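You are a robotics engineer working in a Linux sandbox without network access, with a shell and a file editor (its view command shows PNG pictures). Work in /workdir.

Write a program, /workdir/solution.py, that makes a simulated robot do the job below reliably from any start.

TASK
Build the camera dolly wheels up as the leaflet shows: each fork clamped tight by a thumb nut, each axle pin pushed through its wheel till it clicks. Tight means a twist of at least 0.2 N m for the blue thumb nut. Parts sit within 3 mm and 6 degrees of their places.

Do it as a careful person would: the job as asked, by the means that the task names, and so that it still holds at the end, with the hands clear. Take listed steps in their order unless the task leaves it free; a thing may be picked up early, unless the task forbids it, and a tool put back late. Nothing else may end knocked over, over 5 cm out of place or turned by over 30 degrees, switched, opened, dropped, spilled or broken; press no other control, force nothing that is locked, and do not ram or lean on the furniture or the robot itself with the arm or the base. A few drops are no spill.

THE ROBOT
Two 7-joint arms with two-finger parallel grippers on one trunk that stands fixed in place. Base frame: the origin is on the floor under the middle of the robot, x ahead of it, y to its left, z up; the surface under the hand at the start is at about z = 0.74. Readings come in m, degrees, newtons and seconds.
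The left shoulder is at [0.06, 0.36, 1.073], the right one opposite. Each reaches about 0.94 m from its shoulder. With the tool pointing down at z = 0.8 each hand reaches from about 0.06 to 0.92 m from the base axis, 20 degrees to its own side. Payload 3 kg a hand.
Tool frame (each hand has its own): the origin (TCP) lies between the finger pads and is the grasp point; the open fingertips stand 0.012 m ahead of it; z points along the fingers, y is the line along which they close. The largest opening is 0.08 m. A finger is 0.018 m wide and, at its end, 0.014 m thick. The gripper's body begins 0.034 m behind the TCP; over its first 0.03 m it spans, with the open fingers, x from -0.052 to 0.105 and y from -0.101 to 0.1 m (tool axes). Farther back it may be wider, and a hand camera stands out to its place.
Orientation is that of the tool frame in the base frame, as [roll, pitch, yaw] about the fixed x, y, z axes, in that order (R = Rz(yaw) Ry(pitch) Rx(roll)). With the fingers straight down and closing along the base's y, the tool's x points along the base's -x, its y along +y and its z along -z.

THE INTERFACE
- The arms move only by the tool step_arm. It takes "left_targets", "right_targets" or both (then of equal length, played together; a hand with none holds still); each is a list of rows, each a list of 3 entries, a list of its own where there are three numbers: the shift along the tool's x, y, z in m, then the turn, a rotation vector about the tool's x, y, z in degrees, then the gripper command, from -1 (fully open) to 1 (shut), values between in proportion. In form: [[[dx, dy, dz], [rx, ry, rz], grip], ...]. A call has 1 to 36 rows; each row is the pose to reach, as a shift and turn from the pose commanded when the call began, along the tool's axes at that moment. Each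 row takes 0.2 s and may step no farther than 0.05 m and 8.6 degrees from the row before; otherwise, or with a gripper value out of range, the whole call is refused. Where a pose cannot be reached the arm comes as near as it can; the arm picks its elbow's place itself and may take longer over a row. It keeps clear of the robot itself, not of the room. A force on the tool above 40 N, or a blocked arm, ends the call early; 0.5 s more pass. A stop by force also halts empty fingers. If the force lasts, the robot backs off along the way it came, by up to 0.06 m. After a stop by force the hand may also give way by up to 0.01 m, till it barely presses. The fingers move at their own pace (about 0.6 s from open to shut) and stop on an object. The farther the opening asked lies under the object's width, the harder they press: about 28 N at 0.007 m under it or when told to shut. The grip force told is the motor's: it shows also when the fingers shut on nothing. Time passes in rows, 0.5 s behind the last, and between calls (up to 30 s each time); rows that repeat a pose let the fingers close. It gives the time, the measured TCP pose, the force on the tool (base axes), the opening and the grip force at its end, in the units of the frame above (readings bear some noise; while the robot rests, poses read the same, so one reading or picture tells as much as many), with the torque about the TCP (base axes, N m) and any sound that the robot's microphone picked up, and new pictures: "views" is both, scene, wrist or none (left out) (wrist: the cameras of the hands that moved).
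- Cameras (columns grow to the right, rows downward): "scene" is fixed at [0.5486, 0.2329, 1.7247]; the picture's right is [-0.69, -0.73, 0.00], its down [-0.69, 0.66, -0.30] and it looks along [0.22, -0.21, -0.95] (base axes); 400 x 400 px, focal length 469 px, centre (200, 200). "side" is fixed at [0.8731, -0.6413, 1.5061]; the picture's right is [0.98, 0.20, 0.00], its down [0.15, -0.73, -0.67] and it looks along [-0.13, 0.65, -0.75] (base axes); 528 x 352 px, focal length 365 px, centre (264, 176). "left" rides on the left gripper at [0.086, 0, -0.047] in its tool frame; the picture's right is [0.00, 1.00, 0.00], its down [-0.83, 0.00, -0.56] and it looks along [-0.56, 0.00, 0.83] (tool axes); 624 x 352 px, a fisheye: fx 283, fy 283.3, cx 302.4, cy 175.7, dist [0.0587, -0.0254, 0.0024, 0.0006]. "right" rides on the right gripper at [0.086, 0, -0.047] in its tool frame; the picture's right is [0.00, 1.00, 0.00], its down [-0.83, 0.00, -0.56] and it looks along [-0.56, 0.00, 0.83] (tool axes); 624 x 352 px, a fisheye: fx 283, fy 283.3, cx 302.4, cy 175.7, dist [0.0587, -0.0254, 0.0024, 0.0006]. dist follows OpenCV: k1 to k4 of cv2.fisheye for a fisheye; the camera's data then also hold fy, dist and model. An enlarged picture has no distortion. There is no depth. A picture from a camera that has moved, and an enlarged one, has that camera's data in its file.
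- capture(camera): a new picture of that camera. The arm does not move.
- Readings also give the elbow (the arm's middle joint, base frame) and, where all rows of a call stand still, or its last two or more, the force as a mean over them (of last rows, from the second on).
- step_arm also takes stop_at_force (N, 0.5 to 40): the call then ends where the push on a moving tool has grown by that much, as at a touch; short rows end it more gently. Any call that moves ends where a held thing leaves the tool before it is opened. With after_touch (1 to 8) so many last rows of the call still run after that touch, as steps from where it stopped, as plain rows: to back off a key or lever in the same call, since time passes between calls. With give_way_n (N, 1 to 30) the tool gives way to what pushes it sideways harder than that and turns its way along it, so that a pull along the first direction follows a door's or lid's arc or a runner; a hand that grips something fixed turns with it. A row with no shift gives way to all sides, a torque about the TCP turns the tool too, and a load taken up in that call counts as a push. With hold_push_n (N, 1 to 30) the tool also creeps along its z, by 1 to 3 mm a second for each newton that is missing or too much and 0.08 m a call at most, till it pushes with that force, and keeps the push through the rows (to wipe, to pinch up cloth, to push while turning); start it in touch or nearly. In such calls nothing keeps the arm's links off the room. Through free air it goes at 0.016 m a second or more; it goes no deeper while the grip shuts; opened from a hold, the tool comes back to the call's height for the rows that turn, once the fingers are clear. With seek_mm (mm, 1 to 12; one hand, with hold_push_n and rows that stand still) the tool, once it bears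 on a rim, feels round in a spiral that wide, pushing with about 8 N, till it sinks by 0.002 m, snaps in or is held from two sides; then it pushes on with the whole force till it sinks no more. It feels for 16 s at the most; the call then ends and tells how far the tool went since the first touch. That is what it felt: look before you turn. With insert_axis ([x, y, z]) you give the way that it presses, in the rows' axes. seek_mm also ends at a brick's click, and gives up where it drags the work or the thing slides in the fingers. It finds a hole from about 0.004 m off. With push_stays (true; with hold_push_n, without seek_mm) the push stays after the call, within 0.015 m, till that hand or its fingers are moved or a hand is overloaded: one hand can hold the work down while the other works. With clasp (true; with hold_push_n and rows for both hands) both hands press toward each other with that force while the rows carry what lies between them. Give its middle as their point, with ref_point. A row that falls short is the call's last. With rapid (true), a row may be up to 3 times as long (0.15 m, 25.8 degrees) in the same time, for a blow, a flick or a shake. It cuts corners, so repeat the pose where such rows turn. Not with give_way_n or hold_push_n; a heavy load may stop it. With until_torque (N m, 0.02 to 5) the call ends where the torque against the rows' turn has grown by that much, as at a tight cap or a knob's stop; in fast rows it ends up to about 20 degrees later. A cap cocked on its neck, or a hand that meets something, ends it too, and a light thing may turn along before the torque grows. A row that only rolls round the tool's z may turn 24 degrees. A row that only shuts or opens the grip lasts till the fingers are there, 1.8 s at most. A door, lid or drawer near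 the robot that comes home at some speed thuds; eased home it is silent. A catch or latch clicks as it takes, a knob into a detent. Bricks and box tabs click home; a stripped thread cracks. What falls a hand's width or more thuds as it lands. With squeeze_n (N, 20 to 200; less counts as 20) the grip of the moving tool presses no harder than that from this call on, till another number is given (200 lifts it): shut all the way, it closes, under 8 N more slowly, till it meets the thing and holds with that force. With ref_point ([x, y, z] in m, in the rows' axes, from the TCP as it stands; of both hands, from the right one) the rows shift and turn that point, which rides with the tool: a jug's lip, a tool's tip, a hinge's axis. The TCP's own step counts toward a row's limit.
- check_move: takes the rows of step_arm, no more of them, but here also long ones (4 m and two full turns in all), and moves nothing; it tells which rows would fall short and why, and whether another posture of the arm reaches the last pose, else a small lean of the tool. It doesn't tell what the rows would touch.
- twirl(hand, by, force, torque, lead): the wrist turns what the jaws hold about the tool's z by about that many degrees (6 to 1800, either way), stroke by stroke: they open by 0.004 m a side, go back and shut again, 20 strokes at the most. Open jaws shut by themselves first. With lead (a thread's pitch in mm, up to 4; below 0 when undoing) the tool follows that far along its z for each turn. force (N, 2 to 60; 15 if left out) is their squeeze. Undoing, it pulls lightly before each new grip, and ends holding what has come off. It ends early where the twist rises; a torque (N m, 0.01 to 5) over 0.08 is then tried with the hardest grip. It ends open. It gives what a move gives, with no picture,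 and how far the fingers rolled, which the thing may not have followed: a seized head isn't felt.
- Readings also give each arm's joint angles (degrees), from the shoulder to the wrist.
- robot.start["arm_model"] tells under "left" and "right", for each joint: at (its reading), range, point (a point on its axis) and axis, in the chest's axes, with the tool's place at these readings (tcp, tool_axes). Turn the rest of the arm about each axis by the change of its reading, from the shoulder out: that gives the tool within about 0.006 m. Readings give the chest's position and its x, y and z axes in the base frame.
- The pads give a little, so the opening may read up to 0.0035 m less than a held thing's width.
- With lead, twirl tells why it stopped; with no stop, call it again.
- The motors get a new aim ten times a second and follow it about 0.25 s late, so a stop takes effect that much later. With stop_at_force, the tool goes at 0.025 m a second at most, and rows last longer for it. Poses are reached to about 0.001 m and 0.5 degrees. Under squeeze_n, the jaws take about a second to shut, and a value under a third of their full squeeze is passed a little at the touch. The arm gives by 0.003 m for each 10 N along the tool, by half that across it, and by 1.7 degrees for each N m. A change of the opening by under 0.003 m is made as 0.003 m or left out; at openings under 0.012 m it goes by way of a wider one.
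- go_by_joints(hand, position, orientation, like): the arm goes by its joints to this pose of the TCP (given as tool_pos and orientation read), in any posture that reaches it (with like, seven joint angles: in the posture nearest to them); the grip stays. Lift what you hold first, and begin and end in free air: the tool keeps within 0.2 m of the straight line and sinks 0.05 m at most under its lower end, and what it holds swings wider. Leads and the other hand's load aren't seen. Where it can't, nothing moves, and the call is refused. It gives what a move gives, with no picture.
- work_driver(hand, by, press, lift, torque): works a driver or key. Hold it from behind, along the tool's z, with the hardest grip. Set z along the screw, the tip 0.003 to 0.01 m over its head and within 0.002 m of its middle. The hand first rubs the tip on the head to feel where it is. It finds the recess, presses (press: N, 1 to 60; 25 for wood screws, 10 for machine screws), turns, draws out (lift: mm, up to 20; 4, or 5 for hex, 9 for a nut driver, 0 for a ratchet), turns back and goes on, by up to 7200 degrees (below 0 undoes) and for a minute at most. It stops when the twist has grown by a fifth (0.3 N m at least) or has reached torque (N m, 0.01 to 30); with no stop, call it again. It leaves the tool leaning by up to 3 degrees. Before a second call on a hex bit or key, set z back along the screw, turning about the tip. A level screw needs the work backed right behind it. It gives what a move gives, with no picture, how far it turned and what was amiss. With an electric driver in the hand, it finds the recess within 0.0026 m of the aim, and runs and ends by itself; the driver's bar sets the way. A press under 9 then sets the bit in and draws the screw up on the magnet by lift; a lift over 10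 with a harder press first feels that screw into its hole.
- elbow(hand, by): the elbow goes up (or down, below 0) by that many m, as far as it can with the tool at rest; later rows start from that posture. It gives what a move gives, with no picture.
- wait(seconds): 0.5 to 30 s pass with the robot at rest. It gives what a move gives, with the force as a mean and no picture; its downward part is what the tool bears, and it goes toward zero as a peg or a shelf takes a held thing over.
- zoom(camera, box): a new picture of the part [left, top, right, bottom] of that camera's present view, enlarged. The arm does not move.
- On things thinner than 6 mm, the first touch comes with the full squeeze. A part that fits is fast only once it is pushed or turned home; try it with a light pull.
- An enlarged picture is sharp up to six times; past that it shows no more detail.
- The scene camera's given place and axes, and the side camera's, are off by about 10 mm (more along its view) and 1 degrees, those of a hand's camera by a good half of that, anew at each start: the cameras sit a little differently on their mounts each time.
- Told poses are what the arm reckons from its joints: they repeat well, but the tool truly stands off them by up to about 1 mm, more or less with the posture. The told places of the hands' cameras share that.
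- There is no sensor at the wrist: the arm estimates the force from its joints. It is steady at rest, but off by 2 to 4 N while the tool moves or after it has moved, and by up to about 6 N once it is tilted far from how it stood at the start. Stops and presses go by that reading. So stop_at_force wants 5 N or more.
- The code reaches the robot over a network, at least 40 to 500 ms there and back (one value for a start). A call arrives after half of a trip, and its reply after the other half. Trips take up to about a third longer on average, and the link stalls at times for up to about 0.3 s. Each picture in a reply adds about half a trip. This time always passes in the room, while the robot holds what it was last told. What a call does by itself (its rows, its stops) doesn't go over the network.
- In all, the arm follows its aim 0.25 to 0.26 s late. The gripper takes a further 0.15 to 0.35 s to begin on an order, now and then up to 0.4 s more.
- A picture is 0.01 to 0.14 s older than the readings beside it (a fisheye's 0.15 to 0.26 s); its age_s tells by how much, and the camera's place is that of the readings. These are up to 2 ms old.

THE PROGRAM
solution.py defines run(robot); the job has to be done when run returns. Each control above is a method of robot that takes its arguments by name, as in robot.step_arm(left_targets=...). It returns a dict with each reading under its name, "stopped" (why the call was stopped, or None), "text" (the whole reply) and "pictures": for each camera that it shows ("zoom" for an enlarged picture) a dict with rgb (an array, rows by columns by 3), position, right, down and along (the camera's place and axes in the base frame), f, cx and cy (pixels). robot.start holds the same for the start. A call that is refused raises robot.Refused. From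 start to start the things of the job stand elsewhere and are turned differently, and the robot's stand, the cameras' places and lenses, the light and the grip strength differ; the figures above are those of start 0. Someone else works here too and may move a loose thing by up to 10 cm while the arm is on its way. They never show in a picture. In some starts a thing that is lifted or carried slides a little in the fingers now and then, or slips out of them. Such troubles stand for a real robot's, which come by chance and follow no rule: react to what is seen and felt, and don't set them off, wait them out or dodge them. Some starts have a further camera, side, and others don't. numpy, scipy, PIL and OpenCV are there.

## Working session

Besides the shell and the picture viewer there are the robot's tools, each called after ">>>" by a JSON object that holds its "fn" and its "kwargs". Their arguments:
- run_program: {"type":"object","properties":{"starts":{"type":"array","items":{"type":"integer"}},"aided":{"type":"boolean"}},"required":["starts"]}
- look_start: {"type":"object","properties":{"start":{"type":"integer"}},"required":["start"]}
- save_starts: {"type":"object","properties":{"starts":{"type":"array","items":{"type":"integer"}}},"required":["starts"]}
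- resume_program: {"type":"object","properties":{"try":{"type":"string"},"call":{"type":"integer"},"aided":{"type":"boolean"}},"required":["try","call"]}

Start 0 reads:
time_s: 0.0
left_tool_pos: [0.5055, 0.1711, 0.9924]
left_orientation: [-180.0, 0.0, 180.0]
left_force: [0.0, 0.0, 0.0]
left_wrist_torque: [0.0, 0.0, 0.0]
left_width: 0.08
left_grasp_force: 0.0
left_joint angles: [16.3, -5.0, 6.6, 136.9, 0.8, 48.1, 22.4]
left_elbow: [0.11, 0.336, 1.395]
right_tool_pos: [0.5885, -0.225, 1.0575]
right_orientation: [-180.0, 0.0, -179.9]
right_force: [0.0, 0.0, 0.0]
right_wrist_torque: [0.0, 0.0, 0.0]
right_width: 0.08
right_grasp_force: 0.0
right_joint angles: [9.9, 0.5, 4.4, 120.0, 0.0, 59.5, 14.3]
right_elbow: [0.1419, -0.339, 1.3881]
chest position: [-0.0, 0.0001, 1.0729]
chest axes: [[1.0, -0.0004, 0.0], [0.0004, 1.0, 0.0], [0.0, 0.0, 1.0]]
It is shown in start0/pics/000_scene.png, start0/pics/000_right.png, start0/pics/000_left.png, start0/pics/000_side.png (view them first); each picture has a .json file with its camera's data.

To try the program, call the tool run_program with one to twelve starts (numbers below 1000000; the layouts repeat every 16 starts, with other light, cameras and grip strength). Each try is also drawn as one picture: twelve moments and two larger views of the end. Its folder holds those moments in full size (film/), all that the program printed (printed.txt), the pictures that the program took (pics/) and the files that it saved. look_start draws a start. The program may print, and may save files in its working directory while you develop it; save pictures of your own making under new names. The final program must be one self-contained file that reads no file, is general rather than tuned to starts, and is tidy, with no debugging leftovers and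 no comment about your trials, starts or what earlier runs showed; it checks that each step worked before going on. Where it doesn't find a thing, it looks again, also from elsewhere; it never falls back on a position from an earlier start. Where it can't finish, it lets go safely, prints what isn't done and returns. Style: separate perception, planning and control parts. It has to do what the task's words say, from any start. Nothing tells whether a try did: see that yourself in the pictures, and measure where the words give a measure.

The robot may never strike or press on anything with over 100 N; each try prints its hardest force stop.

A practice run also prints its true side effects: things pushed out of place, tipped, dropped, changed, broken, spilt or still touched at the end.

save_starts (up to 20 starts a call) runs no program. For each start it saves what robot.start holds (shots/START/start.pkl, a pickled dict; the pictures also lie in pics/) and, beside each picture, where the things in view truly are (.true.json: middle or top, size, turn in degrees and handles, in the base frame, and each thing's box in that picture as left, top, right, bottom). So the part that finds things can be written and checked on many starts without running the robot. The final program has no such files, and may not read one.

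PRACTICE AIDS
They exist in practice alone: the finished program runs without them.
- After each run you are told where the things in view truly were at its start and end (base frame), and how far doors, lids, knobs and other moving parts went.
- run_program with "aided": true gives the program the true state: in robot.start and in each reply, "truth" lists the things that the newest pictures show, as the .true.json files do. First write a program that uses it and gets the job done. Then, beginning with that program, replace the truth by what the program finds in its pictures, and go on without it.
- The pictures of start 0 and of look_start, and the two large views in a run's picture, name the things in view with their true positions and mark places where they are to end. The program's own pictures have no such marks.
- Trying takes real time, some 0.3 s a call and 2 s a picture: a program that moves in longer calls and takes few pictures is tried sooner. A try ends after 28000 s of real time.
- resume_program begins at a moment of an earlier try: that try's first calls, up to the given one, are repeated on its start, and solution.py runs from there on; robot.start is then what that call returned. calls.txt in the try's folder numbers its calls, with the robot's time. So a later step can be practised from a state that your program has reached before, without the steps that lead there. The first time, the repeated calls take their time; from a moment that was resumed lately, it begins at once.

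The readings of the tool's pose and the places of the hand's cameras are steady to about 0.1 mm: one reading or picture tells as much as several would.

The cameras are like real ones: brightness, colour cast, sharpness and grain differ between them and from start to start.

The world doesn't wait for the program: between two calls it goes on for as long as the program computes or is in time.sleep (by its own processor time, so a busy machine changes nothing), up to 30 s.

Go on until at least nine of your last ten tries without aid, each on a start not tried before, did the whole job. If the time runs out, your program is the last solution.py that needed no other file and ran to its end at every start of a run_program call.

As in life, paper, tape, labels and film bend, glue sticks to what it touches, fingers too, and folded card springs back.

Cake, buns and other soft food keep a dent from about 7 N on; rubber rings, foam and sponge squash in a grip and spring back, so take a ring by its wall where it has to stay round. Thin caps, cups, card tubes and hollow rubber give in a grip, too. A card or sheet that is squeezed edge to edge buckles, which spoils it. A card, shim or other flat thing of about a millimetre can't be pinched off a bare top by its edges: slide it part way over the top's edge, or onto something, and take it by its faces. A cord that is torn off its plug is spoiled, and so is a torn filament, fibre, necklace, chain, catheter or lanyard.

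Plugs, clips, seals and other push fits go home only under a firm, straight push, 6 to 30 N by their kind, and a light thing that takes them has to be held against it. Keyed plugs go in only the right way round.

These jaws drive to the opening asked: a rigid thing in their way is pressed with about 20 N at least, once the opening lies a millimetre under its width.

```bash
cd /workdir; ls -laR . | head -50; cat start0/pics/*.json; nproc; free -g; python3 -c "import cv2, scipy, numpy; print(cv2.__version__, scipy.__version__, numpy.__version__)"
```

```text
.:
total 16
drwxr-xr-x  4 agent agent 4096 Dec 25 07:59 .
drwxr-xr-x 22 root  root  4096 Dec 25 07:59 ..
drwxr-xr-x  2 agent agent 4096 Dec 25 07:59 pics
drwxr-xr-x  3 agent agent 4096 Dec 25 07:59 start0

./pics:
total 8
drwxr-xr-x 2 agent agent 4096 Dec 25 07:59 .
drwxr-xr-x 4 agent agent 4096 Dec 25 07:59 ..

./start0:
total 12
drwxr-xr-x 3 agent agent 4096 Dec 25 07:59 .
drwxr-xr-x 4 agent agent 4096 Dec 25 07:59 ..
drwxr-xr-x 2 agent agent 4096 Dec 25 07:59 pics

./start0/pics:
total 1352
drwxr-xr-x 2 agent agent   4096 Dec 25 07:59 .
drwxr-xr-x 3 agent agent   4096 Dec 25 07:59 ..
-rw-r--r-- 1 agent agent    270 Jan  1  1970 000_left.json
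-rw-r--r-- 1 agent agent 358441 Jan  1  1970 000_left.png
-rw-r--r-- 1 agent agent    269 Jan  1  1970 000_right.json
-rw-r--r-- 1 agent agent 337285 Jan  1  1970 000_right.png
-rw-r--r-- 1 agent agent    199 Jan  1  1970 000_scene.json
-rw-r--r-- 1 agent agent 322988 Jan  1  1970 000_scene.png
-rw-r--r-- 1 agent agent    197 Jan  1  1970 000_side.json
-rw-r--r-- 1 agent agent 332359 Jan  1  1970 000_side.png
{"position": [0.419, 0.1711, 1.0399], "right": [0.0001, 1.0, 0.0002], "down": [0.8281, -0.0002, 0.5606], "along": [0.5606, 0.0001, -0.8281], "f": 283.0, "cx": 302.4, "cy": 175.7, "fy": 283.3, "dist": [0.0587, -0.0254, 0.0024, 0.0006], "model": "fisheye", "age_s": 0.209}{"position": [0.5037, -0.2258, 1.1049], "right": [-0.002, 1.0, -0.0], "down": [0.8282, 0.0016, 0.5603], "along": [0.5603, 0.0011, -0.8282], "f": 283.0, "cx": 302.4, "cy": 175.7, "fy": 283.3, "dist": [0.0587, -0.0254, 0.0024, 0.0006], "model": "fisheye", "age_s": 0.201}{"position": [0.5486, 0.2329, 1.7247], "right": [-0.6881, -0.7256, 0.0], "down": [-0.6923, 0.6565, -0.2995], "along": [0.2173, -0.2061, -0.9541], "f": 469.0, "cx": 200.0, "cy": 200.0, "age_s": 0.083}{"position": [0.8731, -0.6413, 1.5061], "right": [0.9806, 0.1959, 0.0], "down": [0.1462, -0.7316, -0.6659], "along": [-0.1304, 0.653, -0.7461], "f": 364.8, "cx": 264.0, "cy": 176.0, "age_s": 0.083}2
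               total        used        free      shared  buff/cache   available
Mem:               3           0           3           0           0           3
Swap:              0           0           0
4.12.0 1.16.1 2.3.5
```

View /workdir/start0/pics/000_scene.png

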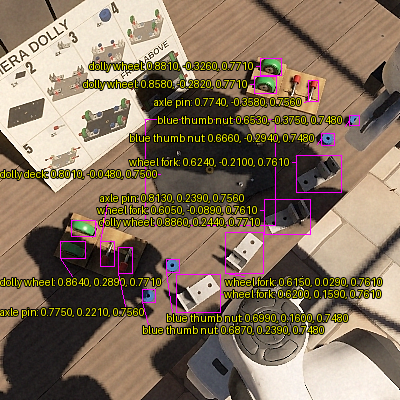

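View /workdir/start0/pics/000_right.png

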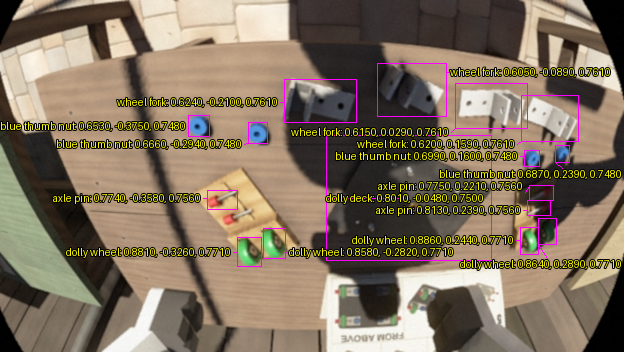

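View /workdir/start0/pics/000_left.png

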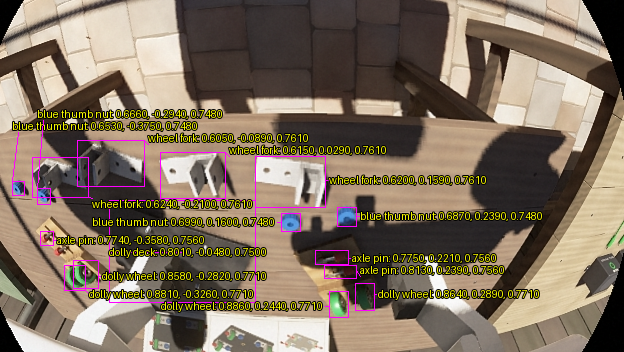

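View /workdir/start0/pics/000_side.png

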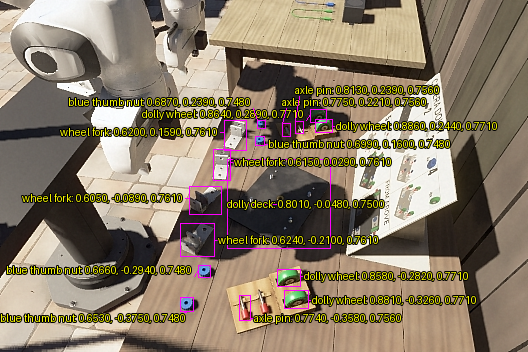

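>>> {"fn": "save_starts", "kwargs": {"starts": [0,1,2,3,4,5,6,7,8,9,10,11,12,13,14,15]}}

```text
shots/0: start.pkl, pics/000_scene.true.json, pics/000_right.true.json, pics/000_left.true.json, pics/000_side.true.json
shots/1: start.pkl, pics/000_scene.true.json, pics/000_right.true.json, pics/000_left.true.json, pics/000_side.true.json
shots/2: start.pkl, pics/000_scene.true.json, pics/000_right.true.json, pics/000_left.true.json, pics/000_side.true.json
shots/3: start.pkl, pics/000_scene.true.json, pics/000_right.true.json, pics/000_left.true.json, pics/000_side.true.json
shots/4: start.pkl, pics/000_scene.true.json, pics/000_right.true.json, pics/000_left.true.json, pics/000_side.true.json
shots/5: start.pkl, pics/000_scene.true.json, pics/000_right.true.json, pics/000_left.true.json, pics/000_side.true.json
shots/6: start.pkl, pics/000_scene.true.json, pics/000_right.true.json, pics/000_left.true.json, pics/000_side.true.json
shots/7: start.pkl, pics/000_scene.true.json, pics/000_right.true.json, pics/000_left.true.json, pics/000_side.true.json
shots/8: start.pkl, pics/000_scene.true.json, pics/000_right.true.json, pics/000_left.true.json, pics/000_side.true.json
shots/9: start.pkl, pics/000_scene.true.json, pics/000_right.true.json, pics/000_left.true.json, pics/000_side.true.json
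shots/10: start.pkl, pics/000_scene.true.json, pics/000_right.true.json, pics/000_left.true.json, pics/000_side.true.json
shots/11: start.pkl, pics/000_scene.true.json, pics/000_right.true.json, pics/000_left.true.json, pics/000_side.true.json
shots/12: start.pkl, pics/000_scene.true.json, pics/000_right.true.json, pics/000_left.true.json, pics/000_side.true.json
shots/13: start.pkl, pics/000_scene.true.json, pics/000_right.true.json, pics/000_left.true.json, pics/000_side.true.json
shots/14: start.pkl, pics/000_scene.true.json, pics/000_right.true.json, pics/000_left.true.json, pics/000_side.true.json
shots/15: start.pkl, pics/000_scene.true.json, pics/000_right.true.json, pics/000_left.true.json, pics/000_side.true.json
```

>>> {"fn": "look_start", "kwargs": {"start": 1}}

```text
time_s: 0.0
left_tool_pos: [0.542, 0.2678, 1.0512]
left_orientation: [179.9, -0.1, 179.9]
left_force: [0.0, 0.0, 0.0]
left_wrist_torque: [0.0, 0.0, 0.0]
left_width: 0.0799
left_grasp_force: 0.0
left_joint angles: [5.5, -8.4, 5.2, 131.3, 0.8, 57.2, 10.2]
left_elbow: [0.094, 0.3489, 1.398]
right_tool_pos: [0.4968, -0.2261, 1.0331]
right_orientation: [-180.0, 0.0, 180.0]
right_force: [0.0, 0.0, 0.0]
right_wrist_torque: [0.0, 0.0, 0.0]
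right_width: 0.0799
right_grasp_force: 0.1
right_joint angles: [9.8, -13.0, 7.1, 138.9, 1.9, 54.0, 15.5]
right_elbow: [0.0669, -0.349, 1.3989]
chest position: [-0.0001, 0.0, 1.0731]
chest axes: [[1.0, -0.0004, 0.0], [0.0004, 1.0, 0.0], [0.0, 0.0, 1.0]]
pictures: runs/002_start1/pics/000_scene.png, runs/002_start1/pics/000_right.png, runs/002_start1/pics/000_left.png, runs/002_start1/pics/000_side.png
```

```bash
cd /workdir; cat shots/0/pics/000_scene.true.json; echo; python3 -c "
import pickle
s=pickle.load(open('shots/0/start.pkl','rb'))
for k,v in s.items():
    if k!='pictures': print(k,v)
for k,v in s['pictures'].items():
    print(k,{a:(b if a!='rgb' else b.shape) for a,b in v.items()})
"; ls shots/0/pics
```

```text
{"time_s": 0.0, "things": [{"name": "dolly deck", "centre": [0.801, -0.048, 0.75], "size": [0.25, 0.18, 0.021], "yaw": -111.0, "tilt": 0, "foot_top_z": [0.74, 0.761], "box": [145, 119, 275, 225]}, {"name": "wheel fork", "centre": [0.615, 0.029, 0.761], "size": [0.041, 0.038, 0.084], "yaw": 96.0, "tilt": 90, "foot_top_z": [0.74, 0.782], "box": [225, 232, 263, 273]}, {"name": "dolly wheel", "centre": [0.864, 0.289, 0.771], "size": [0.05, 0.05, 0.018], "yaw": -153.0, "tilt": 90, "foot_top_z": [0.746, 0.796], "box": [60, 241, 85, 258]}, {"name": "wheel fork", "centre": [0.62, 0.159, 0.761], "size": [0.041, 0.038, 0.084], "yaw": 80.0, "tilt": 90, "foot_top_z": [0.74, 0.782], "box": [176, 274, 220, 312]}, {"name": "dolly wheel", "centre": [0.886, 0.244, 0.771], "size": [0.05, 0.05, 0.018], "yaw": -153.0, "tilt": 90, "foot_top_z": [0.746, 0.796], "box": [71, 220, 95, 236]}, {"name": "wheel fork", "centre": [0.605, -0.089, 0.761], "size": [0.041, 0.038, 0.084], "yaw": -111.0, "tilt": 90, "foot_top_z": [0.74, 0.782], "box": [264, 199, 310, 234]}, {"name": "dolly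 wheel", "centre": [0.858, -0.282, 0.771], "size": [0.05, 0.05, 0.018], "yaw": -153.0, "tilt": 90, "foot_top_z": [0.746, 0.796], "box": [254, 76, 276, 93]}, {"name": "wheel fork", "centre": [0.624, -0.21, 0.761], "size": [0.041, 0.038, 0.084], "yaw": -105.0, "tilt": 90, "foot_top_z": [0.74, 0.782], "box": [296, 155, 341, 192]}, {"name": "dolly wheel", "centre": [0.881, -0.326, 0.771], "size": [0.05, 0.05, 0.018], "yaw": -153.0, "tilt": 90, "foot_top_z": [0.746, 0.796], "box": [260, 58, 281, 75]}, {"name": "blue thumb nut", "centre": [0.699, 0.16, 0.748], "size": [0.026, 0.026, 0.016], "yaw": -117.0, "tilt": 0, "foot_top_z": [0.74, 0.756], "box": [166, 259, 179, 272]}, {"name": "axle pin", "centre": [0.775, 0.221, 0.756], "size": [0.015, 0.015, 0.054], "yaw": -125.0, "tilt": 90, "foot_top_z": [0.748, 0.763], "box": [118, 247, 132, 273]}, {"name": "blue thumb nut", "centre": [0.687, 0.239, 0.748], "size": [0.026, 0.026, 0.016], "yaw": -118.0, "tilt": 0, "foot_top_z": [0.74, 0.756], "box": [142, 289, 155, 302]}, {"name": "axle pin", "centre": [0.813, 0.239, 0.756], "size": [0.015, 0.015, 0.054], "yaw": -125.0, "tilt": 90, "foot_top_z": [0.748, 0.763], "box": [100, 241, 114, 266]}, {"name": "blue thumb nut", "centre": [0.653, -0.375, 0.748], "size": [0.026, 0.026, 0.016], "yaw": -97.0, "tilt": 0, "foot_top_z": [0.74, 0.756], "box": [349, 115, 359, 125]}, {"name": "axle pin", "centre": [0.774, -0.358, 0.756], "size": [0.015, 0.015, 0.054], "yaw": -124.0, "tilt": 90, "foot_top_z": [0.748, 0.763], "box": [308, 80, 318, 101]}, {"name": "blue thumb nut", "centre": [0.666, -0.294, 0.748], "size": [0.026, 0.026, 0.016], "yaw": -106.0, "tilt": 0, "foot_top_z": [0.74, 0.756], "box": [321, 133, 334, 145]}]}
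stopped None
text time_s: 0.0
left_tool_pos: [0.5055, 0.1711, 0.9924]
left_orientation: [-180.0, 0.0, 180.0]
left_force: [0.0, 0.0, 0.0]
left_wrist_torque: [0.0, 0.0, 0.0]
left_width: 0.08
left_grasp_force: 0.0
left_joint angles: [16.3, -5.0, 6.6, 136.9, 0.8, 48.1, 22.4]
left_elbow: [0.11, 0.336, 1.395]
right_tool_pos: [0.5885, -0.225, 1.0575]
right_orientation: [-180.0, 0.0, -179.9]
right_force: [0.0, 0.0, 0.0]
right_wrist_torque: [0.0, 0.0, 0.0]
right_width: 0.08
right_grasp_force: 0.0
right_joint angles: [9.9, 0.5, 4.4, 120.0, 0.0, 59.5, 14.3]
right_elbow: [0.1419, -0.339, 1.3881]
chest position: [-0.0, 0.0001, 1.0729]
chest axes: [[1.0, -0.0004, 0.0], [0.0004, 1.0, 0.0], [0.0, 0.0, 1.0]]
time_s 0.0
left_tool_pos [0.5055, 0.1711, 0.9924]
left_orientation [-180.0, 0.0, 180.0]
left_force [0.0, 0.0, 0.0]
left_wrist_torque [0.0, 0.0, 0.0]
left_width 0.08
left_grasp_force 0.0
left_joint angles [16.3, -5.0, 6.6, 136.9, 0.8, 48.1, 22.4]
left_elbow [0.11, 0.336, 1.395]
right_tool_pos [0.5885, -0.225, 1.0575]
right_orientation [-180.0, 0.0, -179.9]
right_force [0.0, 0.0, 0.0]
right_wrist_torque [0.0, 0.0, 0.0]
right_width 0.08
right_grasp_force 0.0
right_joint angles [9.9, 0.5, 4.4, 120.0, 0.0, 59.5, 14.3]
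right_elbow [0.1419, -0.339, 1.3881]
chest position [-0.0, 0.0001, 1.0729]
chest axes [[1.0, -0.0004, 0.0], [0.0004, 1.0, 0.0], [0.0, 0.0, 1.0]]
arm_model {'left': {'at': [16.33, -4.95, 6.57, 136.89, 0.77, 48.07, 22.37], 'range': [[-164.0, 164.0], [-99.0, 99.0], [-164.0, 164.0], [6.0, 174.0], [-164.0, 164.0], [-33.0, 179.0], [-209.0, 119.0]], 'point': [[0.06, 0.36, 0.0], [0.06, 0.36, 0.0], [0.0338, 0.3677, 0.3148], [0.1095, 0.3357, 0.3219], [0.4241, 0.205, 0.1264], [0.4241, 0.205, 0.1264], [0.5055, 0.1715, 0.0194]], 'axis': [[0.0, 0.0, -1.0], [0.2811, 0.9597, 0.0], [0.0829, -0.0243, -0.9963], [0.3887, 0.9213, 0.0099], [-0.6876, 0.2829, 0.6687], [0.3805, 0.9248, 0.0], [0.0006, -0.0002, 1.0]], 'slides': [False, False, False, False, False, False, False], 'tcp': [0.5054, 0.1716, -0.0806], 'tool_axes': [[-1.0, 0.0, 0.0006], [0.0, 1.0, 0.0002], [-0.0006, 0.0002, -1.0]]}, 'right': {'at': [9.9, 0.47, 4.45, 120.04, -0.03, 59.52, 14.26], 'range': [[-164.0, 164.0], [-99.0, 99.0], [-164.0, 164.0], [6.0, 174.0], [-164.0, 164.0], [-33.0, 179.0], [-209.0, 119.0]], 'point': [[0.06, -0.36, 0.0], [0.06, -0.36, 0.0], [0.0625, -0.3596, 0.316], [0.1425, -0.3391, 0.3153], [0.5035, -0.2466, 0.1914], [0.5035, -0.2466, 0.1914], [0.5887, -0.2248, 0.0844]], 'axis': [[0.0, 0.0, 1.0], [-0.172, 0.9851, 0.0], [0.008, 0.0014, 1.0], [-0.2479, 0.9688, 0.0006], [0.8346, 0.2139, -0.5077], [-0.2482, 0.9687, 0.0001], [-0.0006, 0.0, -1.0]], 'slides': [False, False, False, False, False, False, False], 'tcp': [0.5887, -0.2248, -0.0156], 'tool_axes': [[-1.0, -0.0019, 0.0006], [-0.0019, 1.0, 0.0], [-0.0006, 0.0, -1.0]]}}
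scene {'position': array([0.5486, 0.2329, 1.7247]), 'right': array([-0.6881, -0.7256,  0.    ]), 'down': array([-0.6923,  0.6565, -0.2995]), 'along': array([ 0.2173, -0.2061, -0.9541]), 'f': 469.0, 'cx': 200.0, 'cy': 200.0, 'age_s': 0.083, 'rgb': (400, 400, 3)}
right {'position': array([ 0.5037, -0.2258,  1.1049]), 'right': array([-0.002,  1.   , -0.   ]), 'down': array([0.8282, 0.0016, 0.5603]), 'along': array([ 0.5603,  0.0011, -0.8282]), 'f': 283.0, 'cx': 302.4, 'cy': 175.7, 'fy': 283.3, 'dist': array([ 0.0587, -0.0254,  0.0024,  0.0006]), 'model': 'fisheye', 'age_s': 0.201, 'rgb': (352, 624, 3)}
left {'position': array([0.419 , 0.1711, 1.0399]), 'right': array([1.e-04, 1.e+00, 2.e-04]), 'down': array([ 8.281e-01, -2.000e-04,  5.606e-01]), 'along': array([ 5.606e-01,  1.000e-04, -8.281e-01]), 'f': 283.0, 'cx': 302.4, 'cy': 175.7, 'fy': 283.3, 'dist': array([ 0.0587, -0.0254,  0.0024,  0.0006]), 'model': 'fisheye', 'age_s': 0.209, 'rgb': (352, 624, 3)}
side {'position': array([ 0.8731, -0.6413,  1.5061]), 'right': array([0.9806, 0.1959, 0.    ]), 'down': array([ 0.1462, -0.7316, -0.6659]), 'along': array([-0.1304,  0.653 , -0.7461]), 'f': 364.8, 'cx': 264.0, 'cy': 176.0, 'age_s': 0.083, 'rgb': (352, 528, 3)}
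000_left.json
000_left.png
000_left.true.json
000_right.json
000_right.png
000_right.true.json
000_scene.json
000_scene.png
000_scene.true.json
000_side.json
000_side.png
000_side.true.json
```

```bash
cd /workdir; cat > solution.py <<'EOF'
import numpy as np
from PIL import Image
def run(robot):
    def z(cam, box, name):
        r = robot.zoom(camera=cam, box=box)
        p = r['pictures']['zoom']
        print(name, {k:(v if k!='rgb' else v.shape) for k,v in p.items()})
        Image.fromarray(p['rgb']).save(name+'.png')
    z('scene',[0,0,200,200],'z_leaf')
    z('scene',[0,30,110,140],'z_leaf1')
    z('scene',[80,0,190,110],'z_leaf2')
    z('scene',[10,90,120,200],'z_leaf3')
    z('scene',[90,40,200,150],'z_leaf4')
    z('scene',[140,100,280,240],'z_deck')
    z('side',[340,70,470,260],'z_sleaf')
    z('side',[220,250,330,340],'z_rack')
    z('side',[170,110,260,190],'z_fork')
    z('side',[220,160,340,260],'z_sdeck')
    z('left',[240,140,340,220],'z_lfork')
    z('right',[180,160,310,280],'z_rrack')
    print(robot.start.get('truth'))
EOF
```

```text
(no output)
```

>>> {"fn": "run_program", "kwargs": {"starts": [0], "aided": true}}

```text
start 0: the program ran to its end; ended at 5 s after 12 calls; force stops 0; side effects: none; picture: runs/003_start0/film.png
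truly, at the start (base frame, m): dolly deck middle [0.801, -0.048, 0.75], turned -111.0 degrees; wheel fork middle [0.615, 0.029, 0.761], turned 96.0 degrees; dolly wheel middle [0.864, 0.289, 0.771], turned -153.0 degrees; wheel fork middle [0.62, 0.159, 0.761], turned 80.0 degrees; dolly wheel middle [0.886, 0.244, 0.771], turned -153.0 degrees; wheel fork middle [0.605, -0.089, 0.761], turned -111.0 degrees; dolly wheel middle [0.858, -0.282, 0.771], turned -153.0 degrees; wheel fork middle [0.624, -0.21, 0.761], turned -105.0 degrees; dolly wheel middle [0.881, -0.326, 0.771], turned -153.0 degrees; blue thumb nut middle [0.699, 0.16, 0.748], turned -117.0 degrees; axle pin middle [0.775, 0.221, 0.756], turned -125.0 degrees; blue thumb nut middle [0.687, 0.239, 0.748], turned -118.0 degrees; axle pin middle [0.813, 0.239, 0.756], turned -125.0 degrees; blue thumb nut middle [0.653, -0.375, 0.748], turned -97.0 degrees; axle pin middle [0.774, -0.358, 0.756], turned -124.0 degrees; blue thumb nut middle [0.666, -0.294, 0.748], turned -106.0 degrees
truly, at the end (base frame, m): dolly deck middle [0.801, -0.048, 0.75], turned -111.0 degrees; wheel fork middle [0.615, 0.029, 0.761], turned 96.0 degrees; dolly wheel middle [0.864, 0.289, 0.771], turned -153.0 degrees; wheel fork middle [0.62, 0.159, 0.761], turned 80.0 degrees; dolly wheel middle [0.886, 0.244, 0.771], turned -153.0 degrees; wheel fork middle [0.605, -0.089, 0.761], turned -111.0 degrees; dolly wheel middle [0.858, -0.282, 0.771], turned -153.0 degrees; wheel fork middle [0.624, -0.21, 0.761], turned -105.0 degrees; dolly wheel middle [0.881, -0.326, 0.771], turned -153.0 degrees; blue thumb nut middle [0.699, 0.16, 0.748], turned -117.0 degrees; axle pin middle [0.775, 0.221, 0.756], turned -125.0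 degrees; blue thumb nut middle [0.687, 0.239, 0.748], turned -118.0 degrees; axle pin middle [0.813, 0.239, 0.756], turned -125.0 degrees; blue thumb nut middle [0.653, -0.375, 0.748], turned -97.0 degrees; axle pin middle [0.774, -0.358, 0.756], turned -124.0 degrees; blue thumb nut middle [0.666, -0.294, 0.748], turned -106.0 degrees
([-0.002,  1.   , -0.   ]), 'down': array([0.8282, 0.0016, 0.5604]), 'along': array([ 0.5604,  0.0011, -0.8282]), 'f': 1238.2, 'cx': 589.5, 'cy': 96.9, 'age_s': 0.219, 'rgb': (624, 624, 3)}
[{'name': 'dolly deck', 'centre': [0.801, -0.048, 0.75], 'size': [0.25, 0.18, 0.021], 'yaw': -111.0, 'tilt': 0, 'foot_top_z': [0.74, 0.761]}, {'name': 'wheel fork', 'centre': [0.615, 0.029, 0.761], 'size': [0.041, 0.038, 0.084], 'yaw': 96.0, 'tilt': 90, 'foot_top_z': [0.74, 0.782]}, {'name': 'dolly wheel', 'centre': [0.864, 0.289, 0.771], 'size': [0.05, 0.05, 0.018], 'yaw': -153.0, 'tilt': 90, 'foot_top_z': [0.746, 0.796]}, {'name': 'wheel fork', 'centre': [0.62, 0.159, 0.761], 'size': [0.041, 0.038, 0.084], 'yaw': 80.0, 'tilt': 90, 'foot_top_z': [0.74, 0.782]}, {'name': 'dolly wheel', 'centre': [0.886, 0.244, 0.771], 'size': [0.05, 0.05, 0.018], 'yaw': -153.0, 'tilt': 90, 'foot_top_z': [0.746, 0.796]}, {'name': 'wheel fork', 'centre': [0.605, -0.089, 0.761], 'size': [0.041, 0.038, 0.084], 'yaw': -111.0, 'tilt': 90, 'foot_top_z': [0.74, 0.782]}, {'name': 'dolly wheel', 'centre': [0.858, -0.282, 0.771], 'size': [0.05, 0.05, 0.018], 'yaw': -153.0, 'tilt': 90, 'foot_top_z': [0.746, 0.796]}, {'name': 'wheel fork', 'centre': [0.624, -0.21, 0.761], 'size': [0.041, 0.038, 0.084], 'yaw': -105.0, 'tilt': 90, 'foot_top_z': [0.74, 0.782]}, {'name': 'dolly wheel', 'centre': [0.881, -0.326, 0.771], 'size': [0.05, 0.05, 0.018], 'yaw': -153.0, 'tilt': 90, 'foot_top_z':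 [0.746, 0.796]}, {'name': 'blue thumb nut', 'centre': [0.699, 0.16, 0.748], 'size': [0.026, 0.026, 0.016], 'yaw': -117.0, 'tilt': 0, 'foot_top_z': [0.74, 0.756]}, {'name': 'axle pin', 'centre': [0.775, 0.221, 0.756], 'size': [0.015, 0.015, 0.054], 'yaw': -125.0, 'tilt': 90, 'foot_top_z': [0.748, 0.763]}, {'name': 'blue thumb nut', 'centre': [0.687, 0.239, 0.748], 'size': [0.026, 0.026, 0.016], 'yaw': -118.0, 'tilt': 0, 'foot_top_z': [0.74, 0.756]}, {'name': 'axle pin', 'centre': [0.813, 0.239, 0.756], 'size': [0.015, 0.015, 0.054], 'yaw': -125.0, 'tilt': 90, 'foot_top_z': [0.748, 0.763]}, {'name': 'blue thumb nut', 'centre': [0.653, -0.375, 0.748], 'size': [0.026, 0.026, 0.016], 'yaw': -97.0, 'tilt': 0, 'foot_top_z': [0.74, 0.756]}, {'name': 'axle pin', 'centre': [0.774, -0.358, 0.756], 'size': [0.015, 0.015, 0.054], 'yaw': -124.0, 'tilt': 90, 'foot_top_z': [0.748, 0.763]}, {'name': 'blue thumb nut', 'centre': [0.666, -0.294, 0.748], 'size': [0.026, 0.026, 0.016], 'yaw': -106.0, 'tilt': 0, 'foot_top_z': [0.74, 0.756]}]
```

```bash
cd /workdir; ls -R runs/003_start0; cat runs/003_start0/printed.txt | cut -c1-330 | head -14; cat runs/003_start0/calls.txt
```

```text
runs/003_start0:
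calls.txt
film
film.png
pics
printed.txt
solution.py
z_deck.png
z_fork.png
z_leaf.png
z_leaf1.png
z_leaf2.png
z_leaf3.png
z_leaf4.png
z_lfork.png
z_rack.png
z_rrack.png
z_sdeck.png
z_sleaf.png

runs/003_start0/film:
00_0s.png
01_0s.png
02_0s.png
03_0s.png
04_0s.png
05_0s.png
06_5s.png
07_5s.png
08_5s.png
09_5s.png
10_5s.png
11_5s.png

runs/003_start0/pics:
000_left.json
000_left.png
000_right.json
000_right.png
000_scene.json
000_scene.png
000_side.json
000_side.png
001_zoom.json
001_zoom.png
002_zoom.json
002_zoom.png
003_zoom.json
003_zoom.png
004_zoom.json
004_zoom.png
005_zoom.json
005_zoom.png
006_zoom.json
006_zoom.png
007_zoom.json
007_zoom.png
008_zoom.json
008_zoom.png
009_zoom.json
009_zoom.png
010_zoom.json
010_zoom.png
011_zoom.json
011_zoom.png
012_zoom.json
012_zoom.png
z_leaf {'position': array([0.5486, 0.2329, 1.7247]), 'right': array([-0.6881, -0.7256,  0.    ]), 'down': array([-0.6923,  0.6565, -0.2995]), 'along': array([ 0.2173, -0.2061, -0.9541]), 'f': 938.0, 'cx': 400.0, 'cy': 400.0, 'age_s': 0.08, 'rgb': (400, 400, 3)}
z_leaf1 {'position': array([0.5486, 0.2329, 1.7247]), 'right': array([-0.6881, -0.7256,  0.    ]), 'down': array([-0.6923,  0.6565, -0.2995]), 'along': array([ 0.2173, -0.2061, -0.9541]), 'f': 1705.4, 'cx': 727.3, 'cy': 618.2, 'age_s': 0.076, 'rgb': (400, 400, 3)}
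z_leaf2 {'position': array([0.5486, 0.2329, 1.7247]), 'right': array([-0.6881, -0.7256,  0.    ]), 'down': array([-0.6923,  0.6565, -0.2995]), 'along': array([ 0.2173, -0.2061, -0.9541]), 'f': 1705.4, 'cx': 436.4, 'cy': 727.3, 'age_s': 0.071, 'rgb': (400, 400, 3)}
z_leaf3 {'position': array([0.5486, 0.2329, 1.7247]), 'right': array([-0.6881, -0.7256,  0.    ]), 'down': array([-0.6923,  0.6565, -0.2995]), 'along': array([ 0.2173, -0.2061, -0.9541]), 'f': 1705.4, 'cx': 690.9, 'cy': 400.0, 'age_s': 0.047, 'rgb': (400, 400, 3)}
z_leaf4 {'position': array([0.5486, 0.2329, 1.7247]), 'right': array([-0.6881, -0.7256,  0.    ]), 'down': array([-0.6923,  0.6565, -0.2995]), 'along': array([ 0.2173, -0.2061, -0.9541]), 'f': 1705.4, 'cx': 400.0, 'cy': 581.8, 'age_s': 0.083, 'rgb': (400, 400, 3)}
z_deck {'position': array([0.5486, 0.2329, 1.7247]), 'right': array([-0.6881, -0.7256,  0.    ]), 'down': array([-0.6923,  0.6565, -0.2995]), 'along': array([ 0.2173, -0.2061, -0.9541]), 'f': 1339.9, 'cx': 171.4, 'cy': 285.7, 'age_s': 0.036, 'rgb': (400, 400, 3)}
z_sleaf {'position': array([ 0.8731, -0.6413,  1.5061]), 'right': array([0.9806, 0.1959, 0.    ]), 'down': array([ 0.1462, -0.7316, -0.6659]), 'along': array([-0.1304,  0.653 , -0.7461]), 'f': 675.8, 'cx': 38.9, 'cy': 196.4, 'age_s': 0.054, 'rgb': (352, 528, 3)}
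z_rack {'position': array([ 0.8731, -0.6413,  1.5061]), 'right': array([0.9806, 0.1959, 0.    ]), 'down': array([ 0.1462, -0.7316, -0.6659]), 'along': array([-0.1304,  0.653 , -0.7461]), 'f': 1426.7, 'cx': 221.0, 'cy': -289.4, 'age_s': 0.07, 'rgb': (352, 528, 3)}
z_fork {'position': array([ 0.8731, -0.6413,  1.5061]), 'right': array([0.9806, 0.1959, 0.    ]), 'down': array([ 0.1462, -0.7316, -0.6659]), 'along': array([-0.1304,  0.653 , -0.7461]), 'f': 1605.0, 'cx': 479.6, 'cy': 290.4, 'age_s': 0.049, 'rgb': (352, 528, 3)}
z_sdeck {'position': array([ 0.8731, -0.6413,  1.5061]), 'right': array([0.9806, 0.1959, 0.    ]), 'down': array([ 0.1462, -0.7316, -0.6659]), 'along': array([-0.1304,  0.653 , -0.7461]), 'f': 1284.0, 'cx': 207.7, 'cy': 56.3, 'age_s': 0.049, 'rgb': (352, 528, 3)}
z_lfork {'position': array([0.4189, 0.1713, 1.0399]), 'right': array([1.e-04, 1.e+00, 2.e-04]), 'down': array([ 8.281e-01, -2.000e-04,  5.606e-01]), 'along': array([ 5.606e-01,  1.000e-04, -8.281e-01]), 'f': 1735.0, 'cx': 390.5, 'cy': 284.7, 'age_s': 0.197, 'rgb': (624, 624, 3)}
z_rrack {'position': array([ 0.5038, -0.2256,  1.1049]), 'right': array([-0.002,  1.   , -0.   ]), 'down': array([0.8282, 0.0016, 0.5604]), 'along': array([ 0.5604,  0.0011, -0.8282]), 'f': 1238.2, 'cx': 589.5, 'cy': 96.9, 'age_s': 0.219, 'rgb': (624, 624, 3)}
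[{'name': 'dolly deck', 'centre': [0.801, -0.048, 0.75], 'size': [0.25, 0.18, 0.021], 'yaw': -111.0, 'tilt': 0, 'foot_top_z': [0.74, 0.761]}, {'name': 'wheel fork', 'centre': [0.615, 0.029, 0.761], 'size': [0.041, 0.038, 0.084], 'yaw': 96.0, 'tilt': 90, 'foot_top_z': [0.74, 0.782]}, {'name': 'dolly wheel', 'centre': [0.864, 0.28
1 0.1 s zoom
2 0.5 s zoom
3 0.8 s zoom
4 1.1 s zoom
5 1.5 s zoom
6 1.9 s zoom
7 2.3 s zoom
8 2.7 s zoom
9 3.0 s zoom
10 3.4 s zoom
11 3.8 s zoom
12 4.5 s zoom
```

```bash
cd /workdir; cat > mont.py <<'EOF'
import sys
from PIL import Image
def mont(files, out, cols=3, size=None):
    ims=[Image.open(f).convert('RGB') if isinstance(f,str) else Image.fromarray(f) for f in files]
    if size: ims=[i.resize((int(i.width*size/max(i.width,i.height)), int(i.height*size/max(i.width,i.height))), Image.LANCZOS) for i in ims]
    w=max(i.width for i in ims); h=max(i.height for i in ims)
    rows=(len(ims)+cols-1)//cols
    M=Image.new('RGB',(w*cols,h*rows))
    for k,i in enumerate(ims): M.paste(i,((k%cols)*w,(k//cols)*h))
    M.save(out)
if __name__=='__main__':
    mont(sys.argv[4:], sys.argv[1], int(sys.argv[2]), int(sys.argv[3]) or None)
EOF
R=runs/003_start0; python3 mont.py m1.png 3 520 $R/z_leaf.png $R/z_leaf1.png $R/z_leaf2.png $R/z_leaf3.png $R/z_leaf4.png $R/z_deck.png; python3 mont.py m2.png 3 0 $R/z_sleaf.png $R/z_rack.png $R/z_fork.png $R/z_sdeck.png $R/z_lfork.png $R/z_rrack.png
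```

```text
(no output)
```

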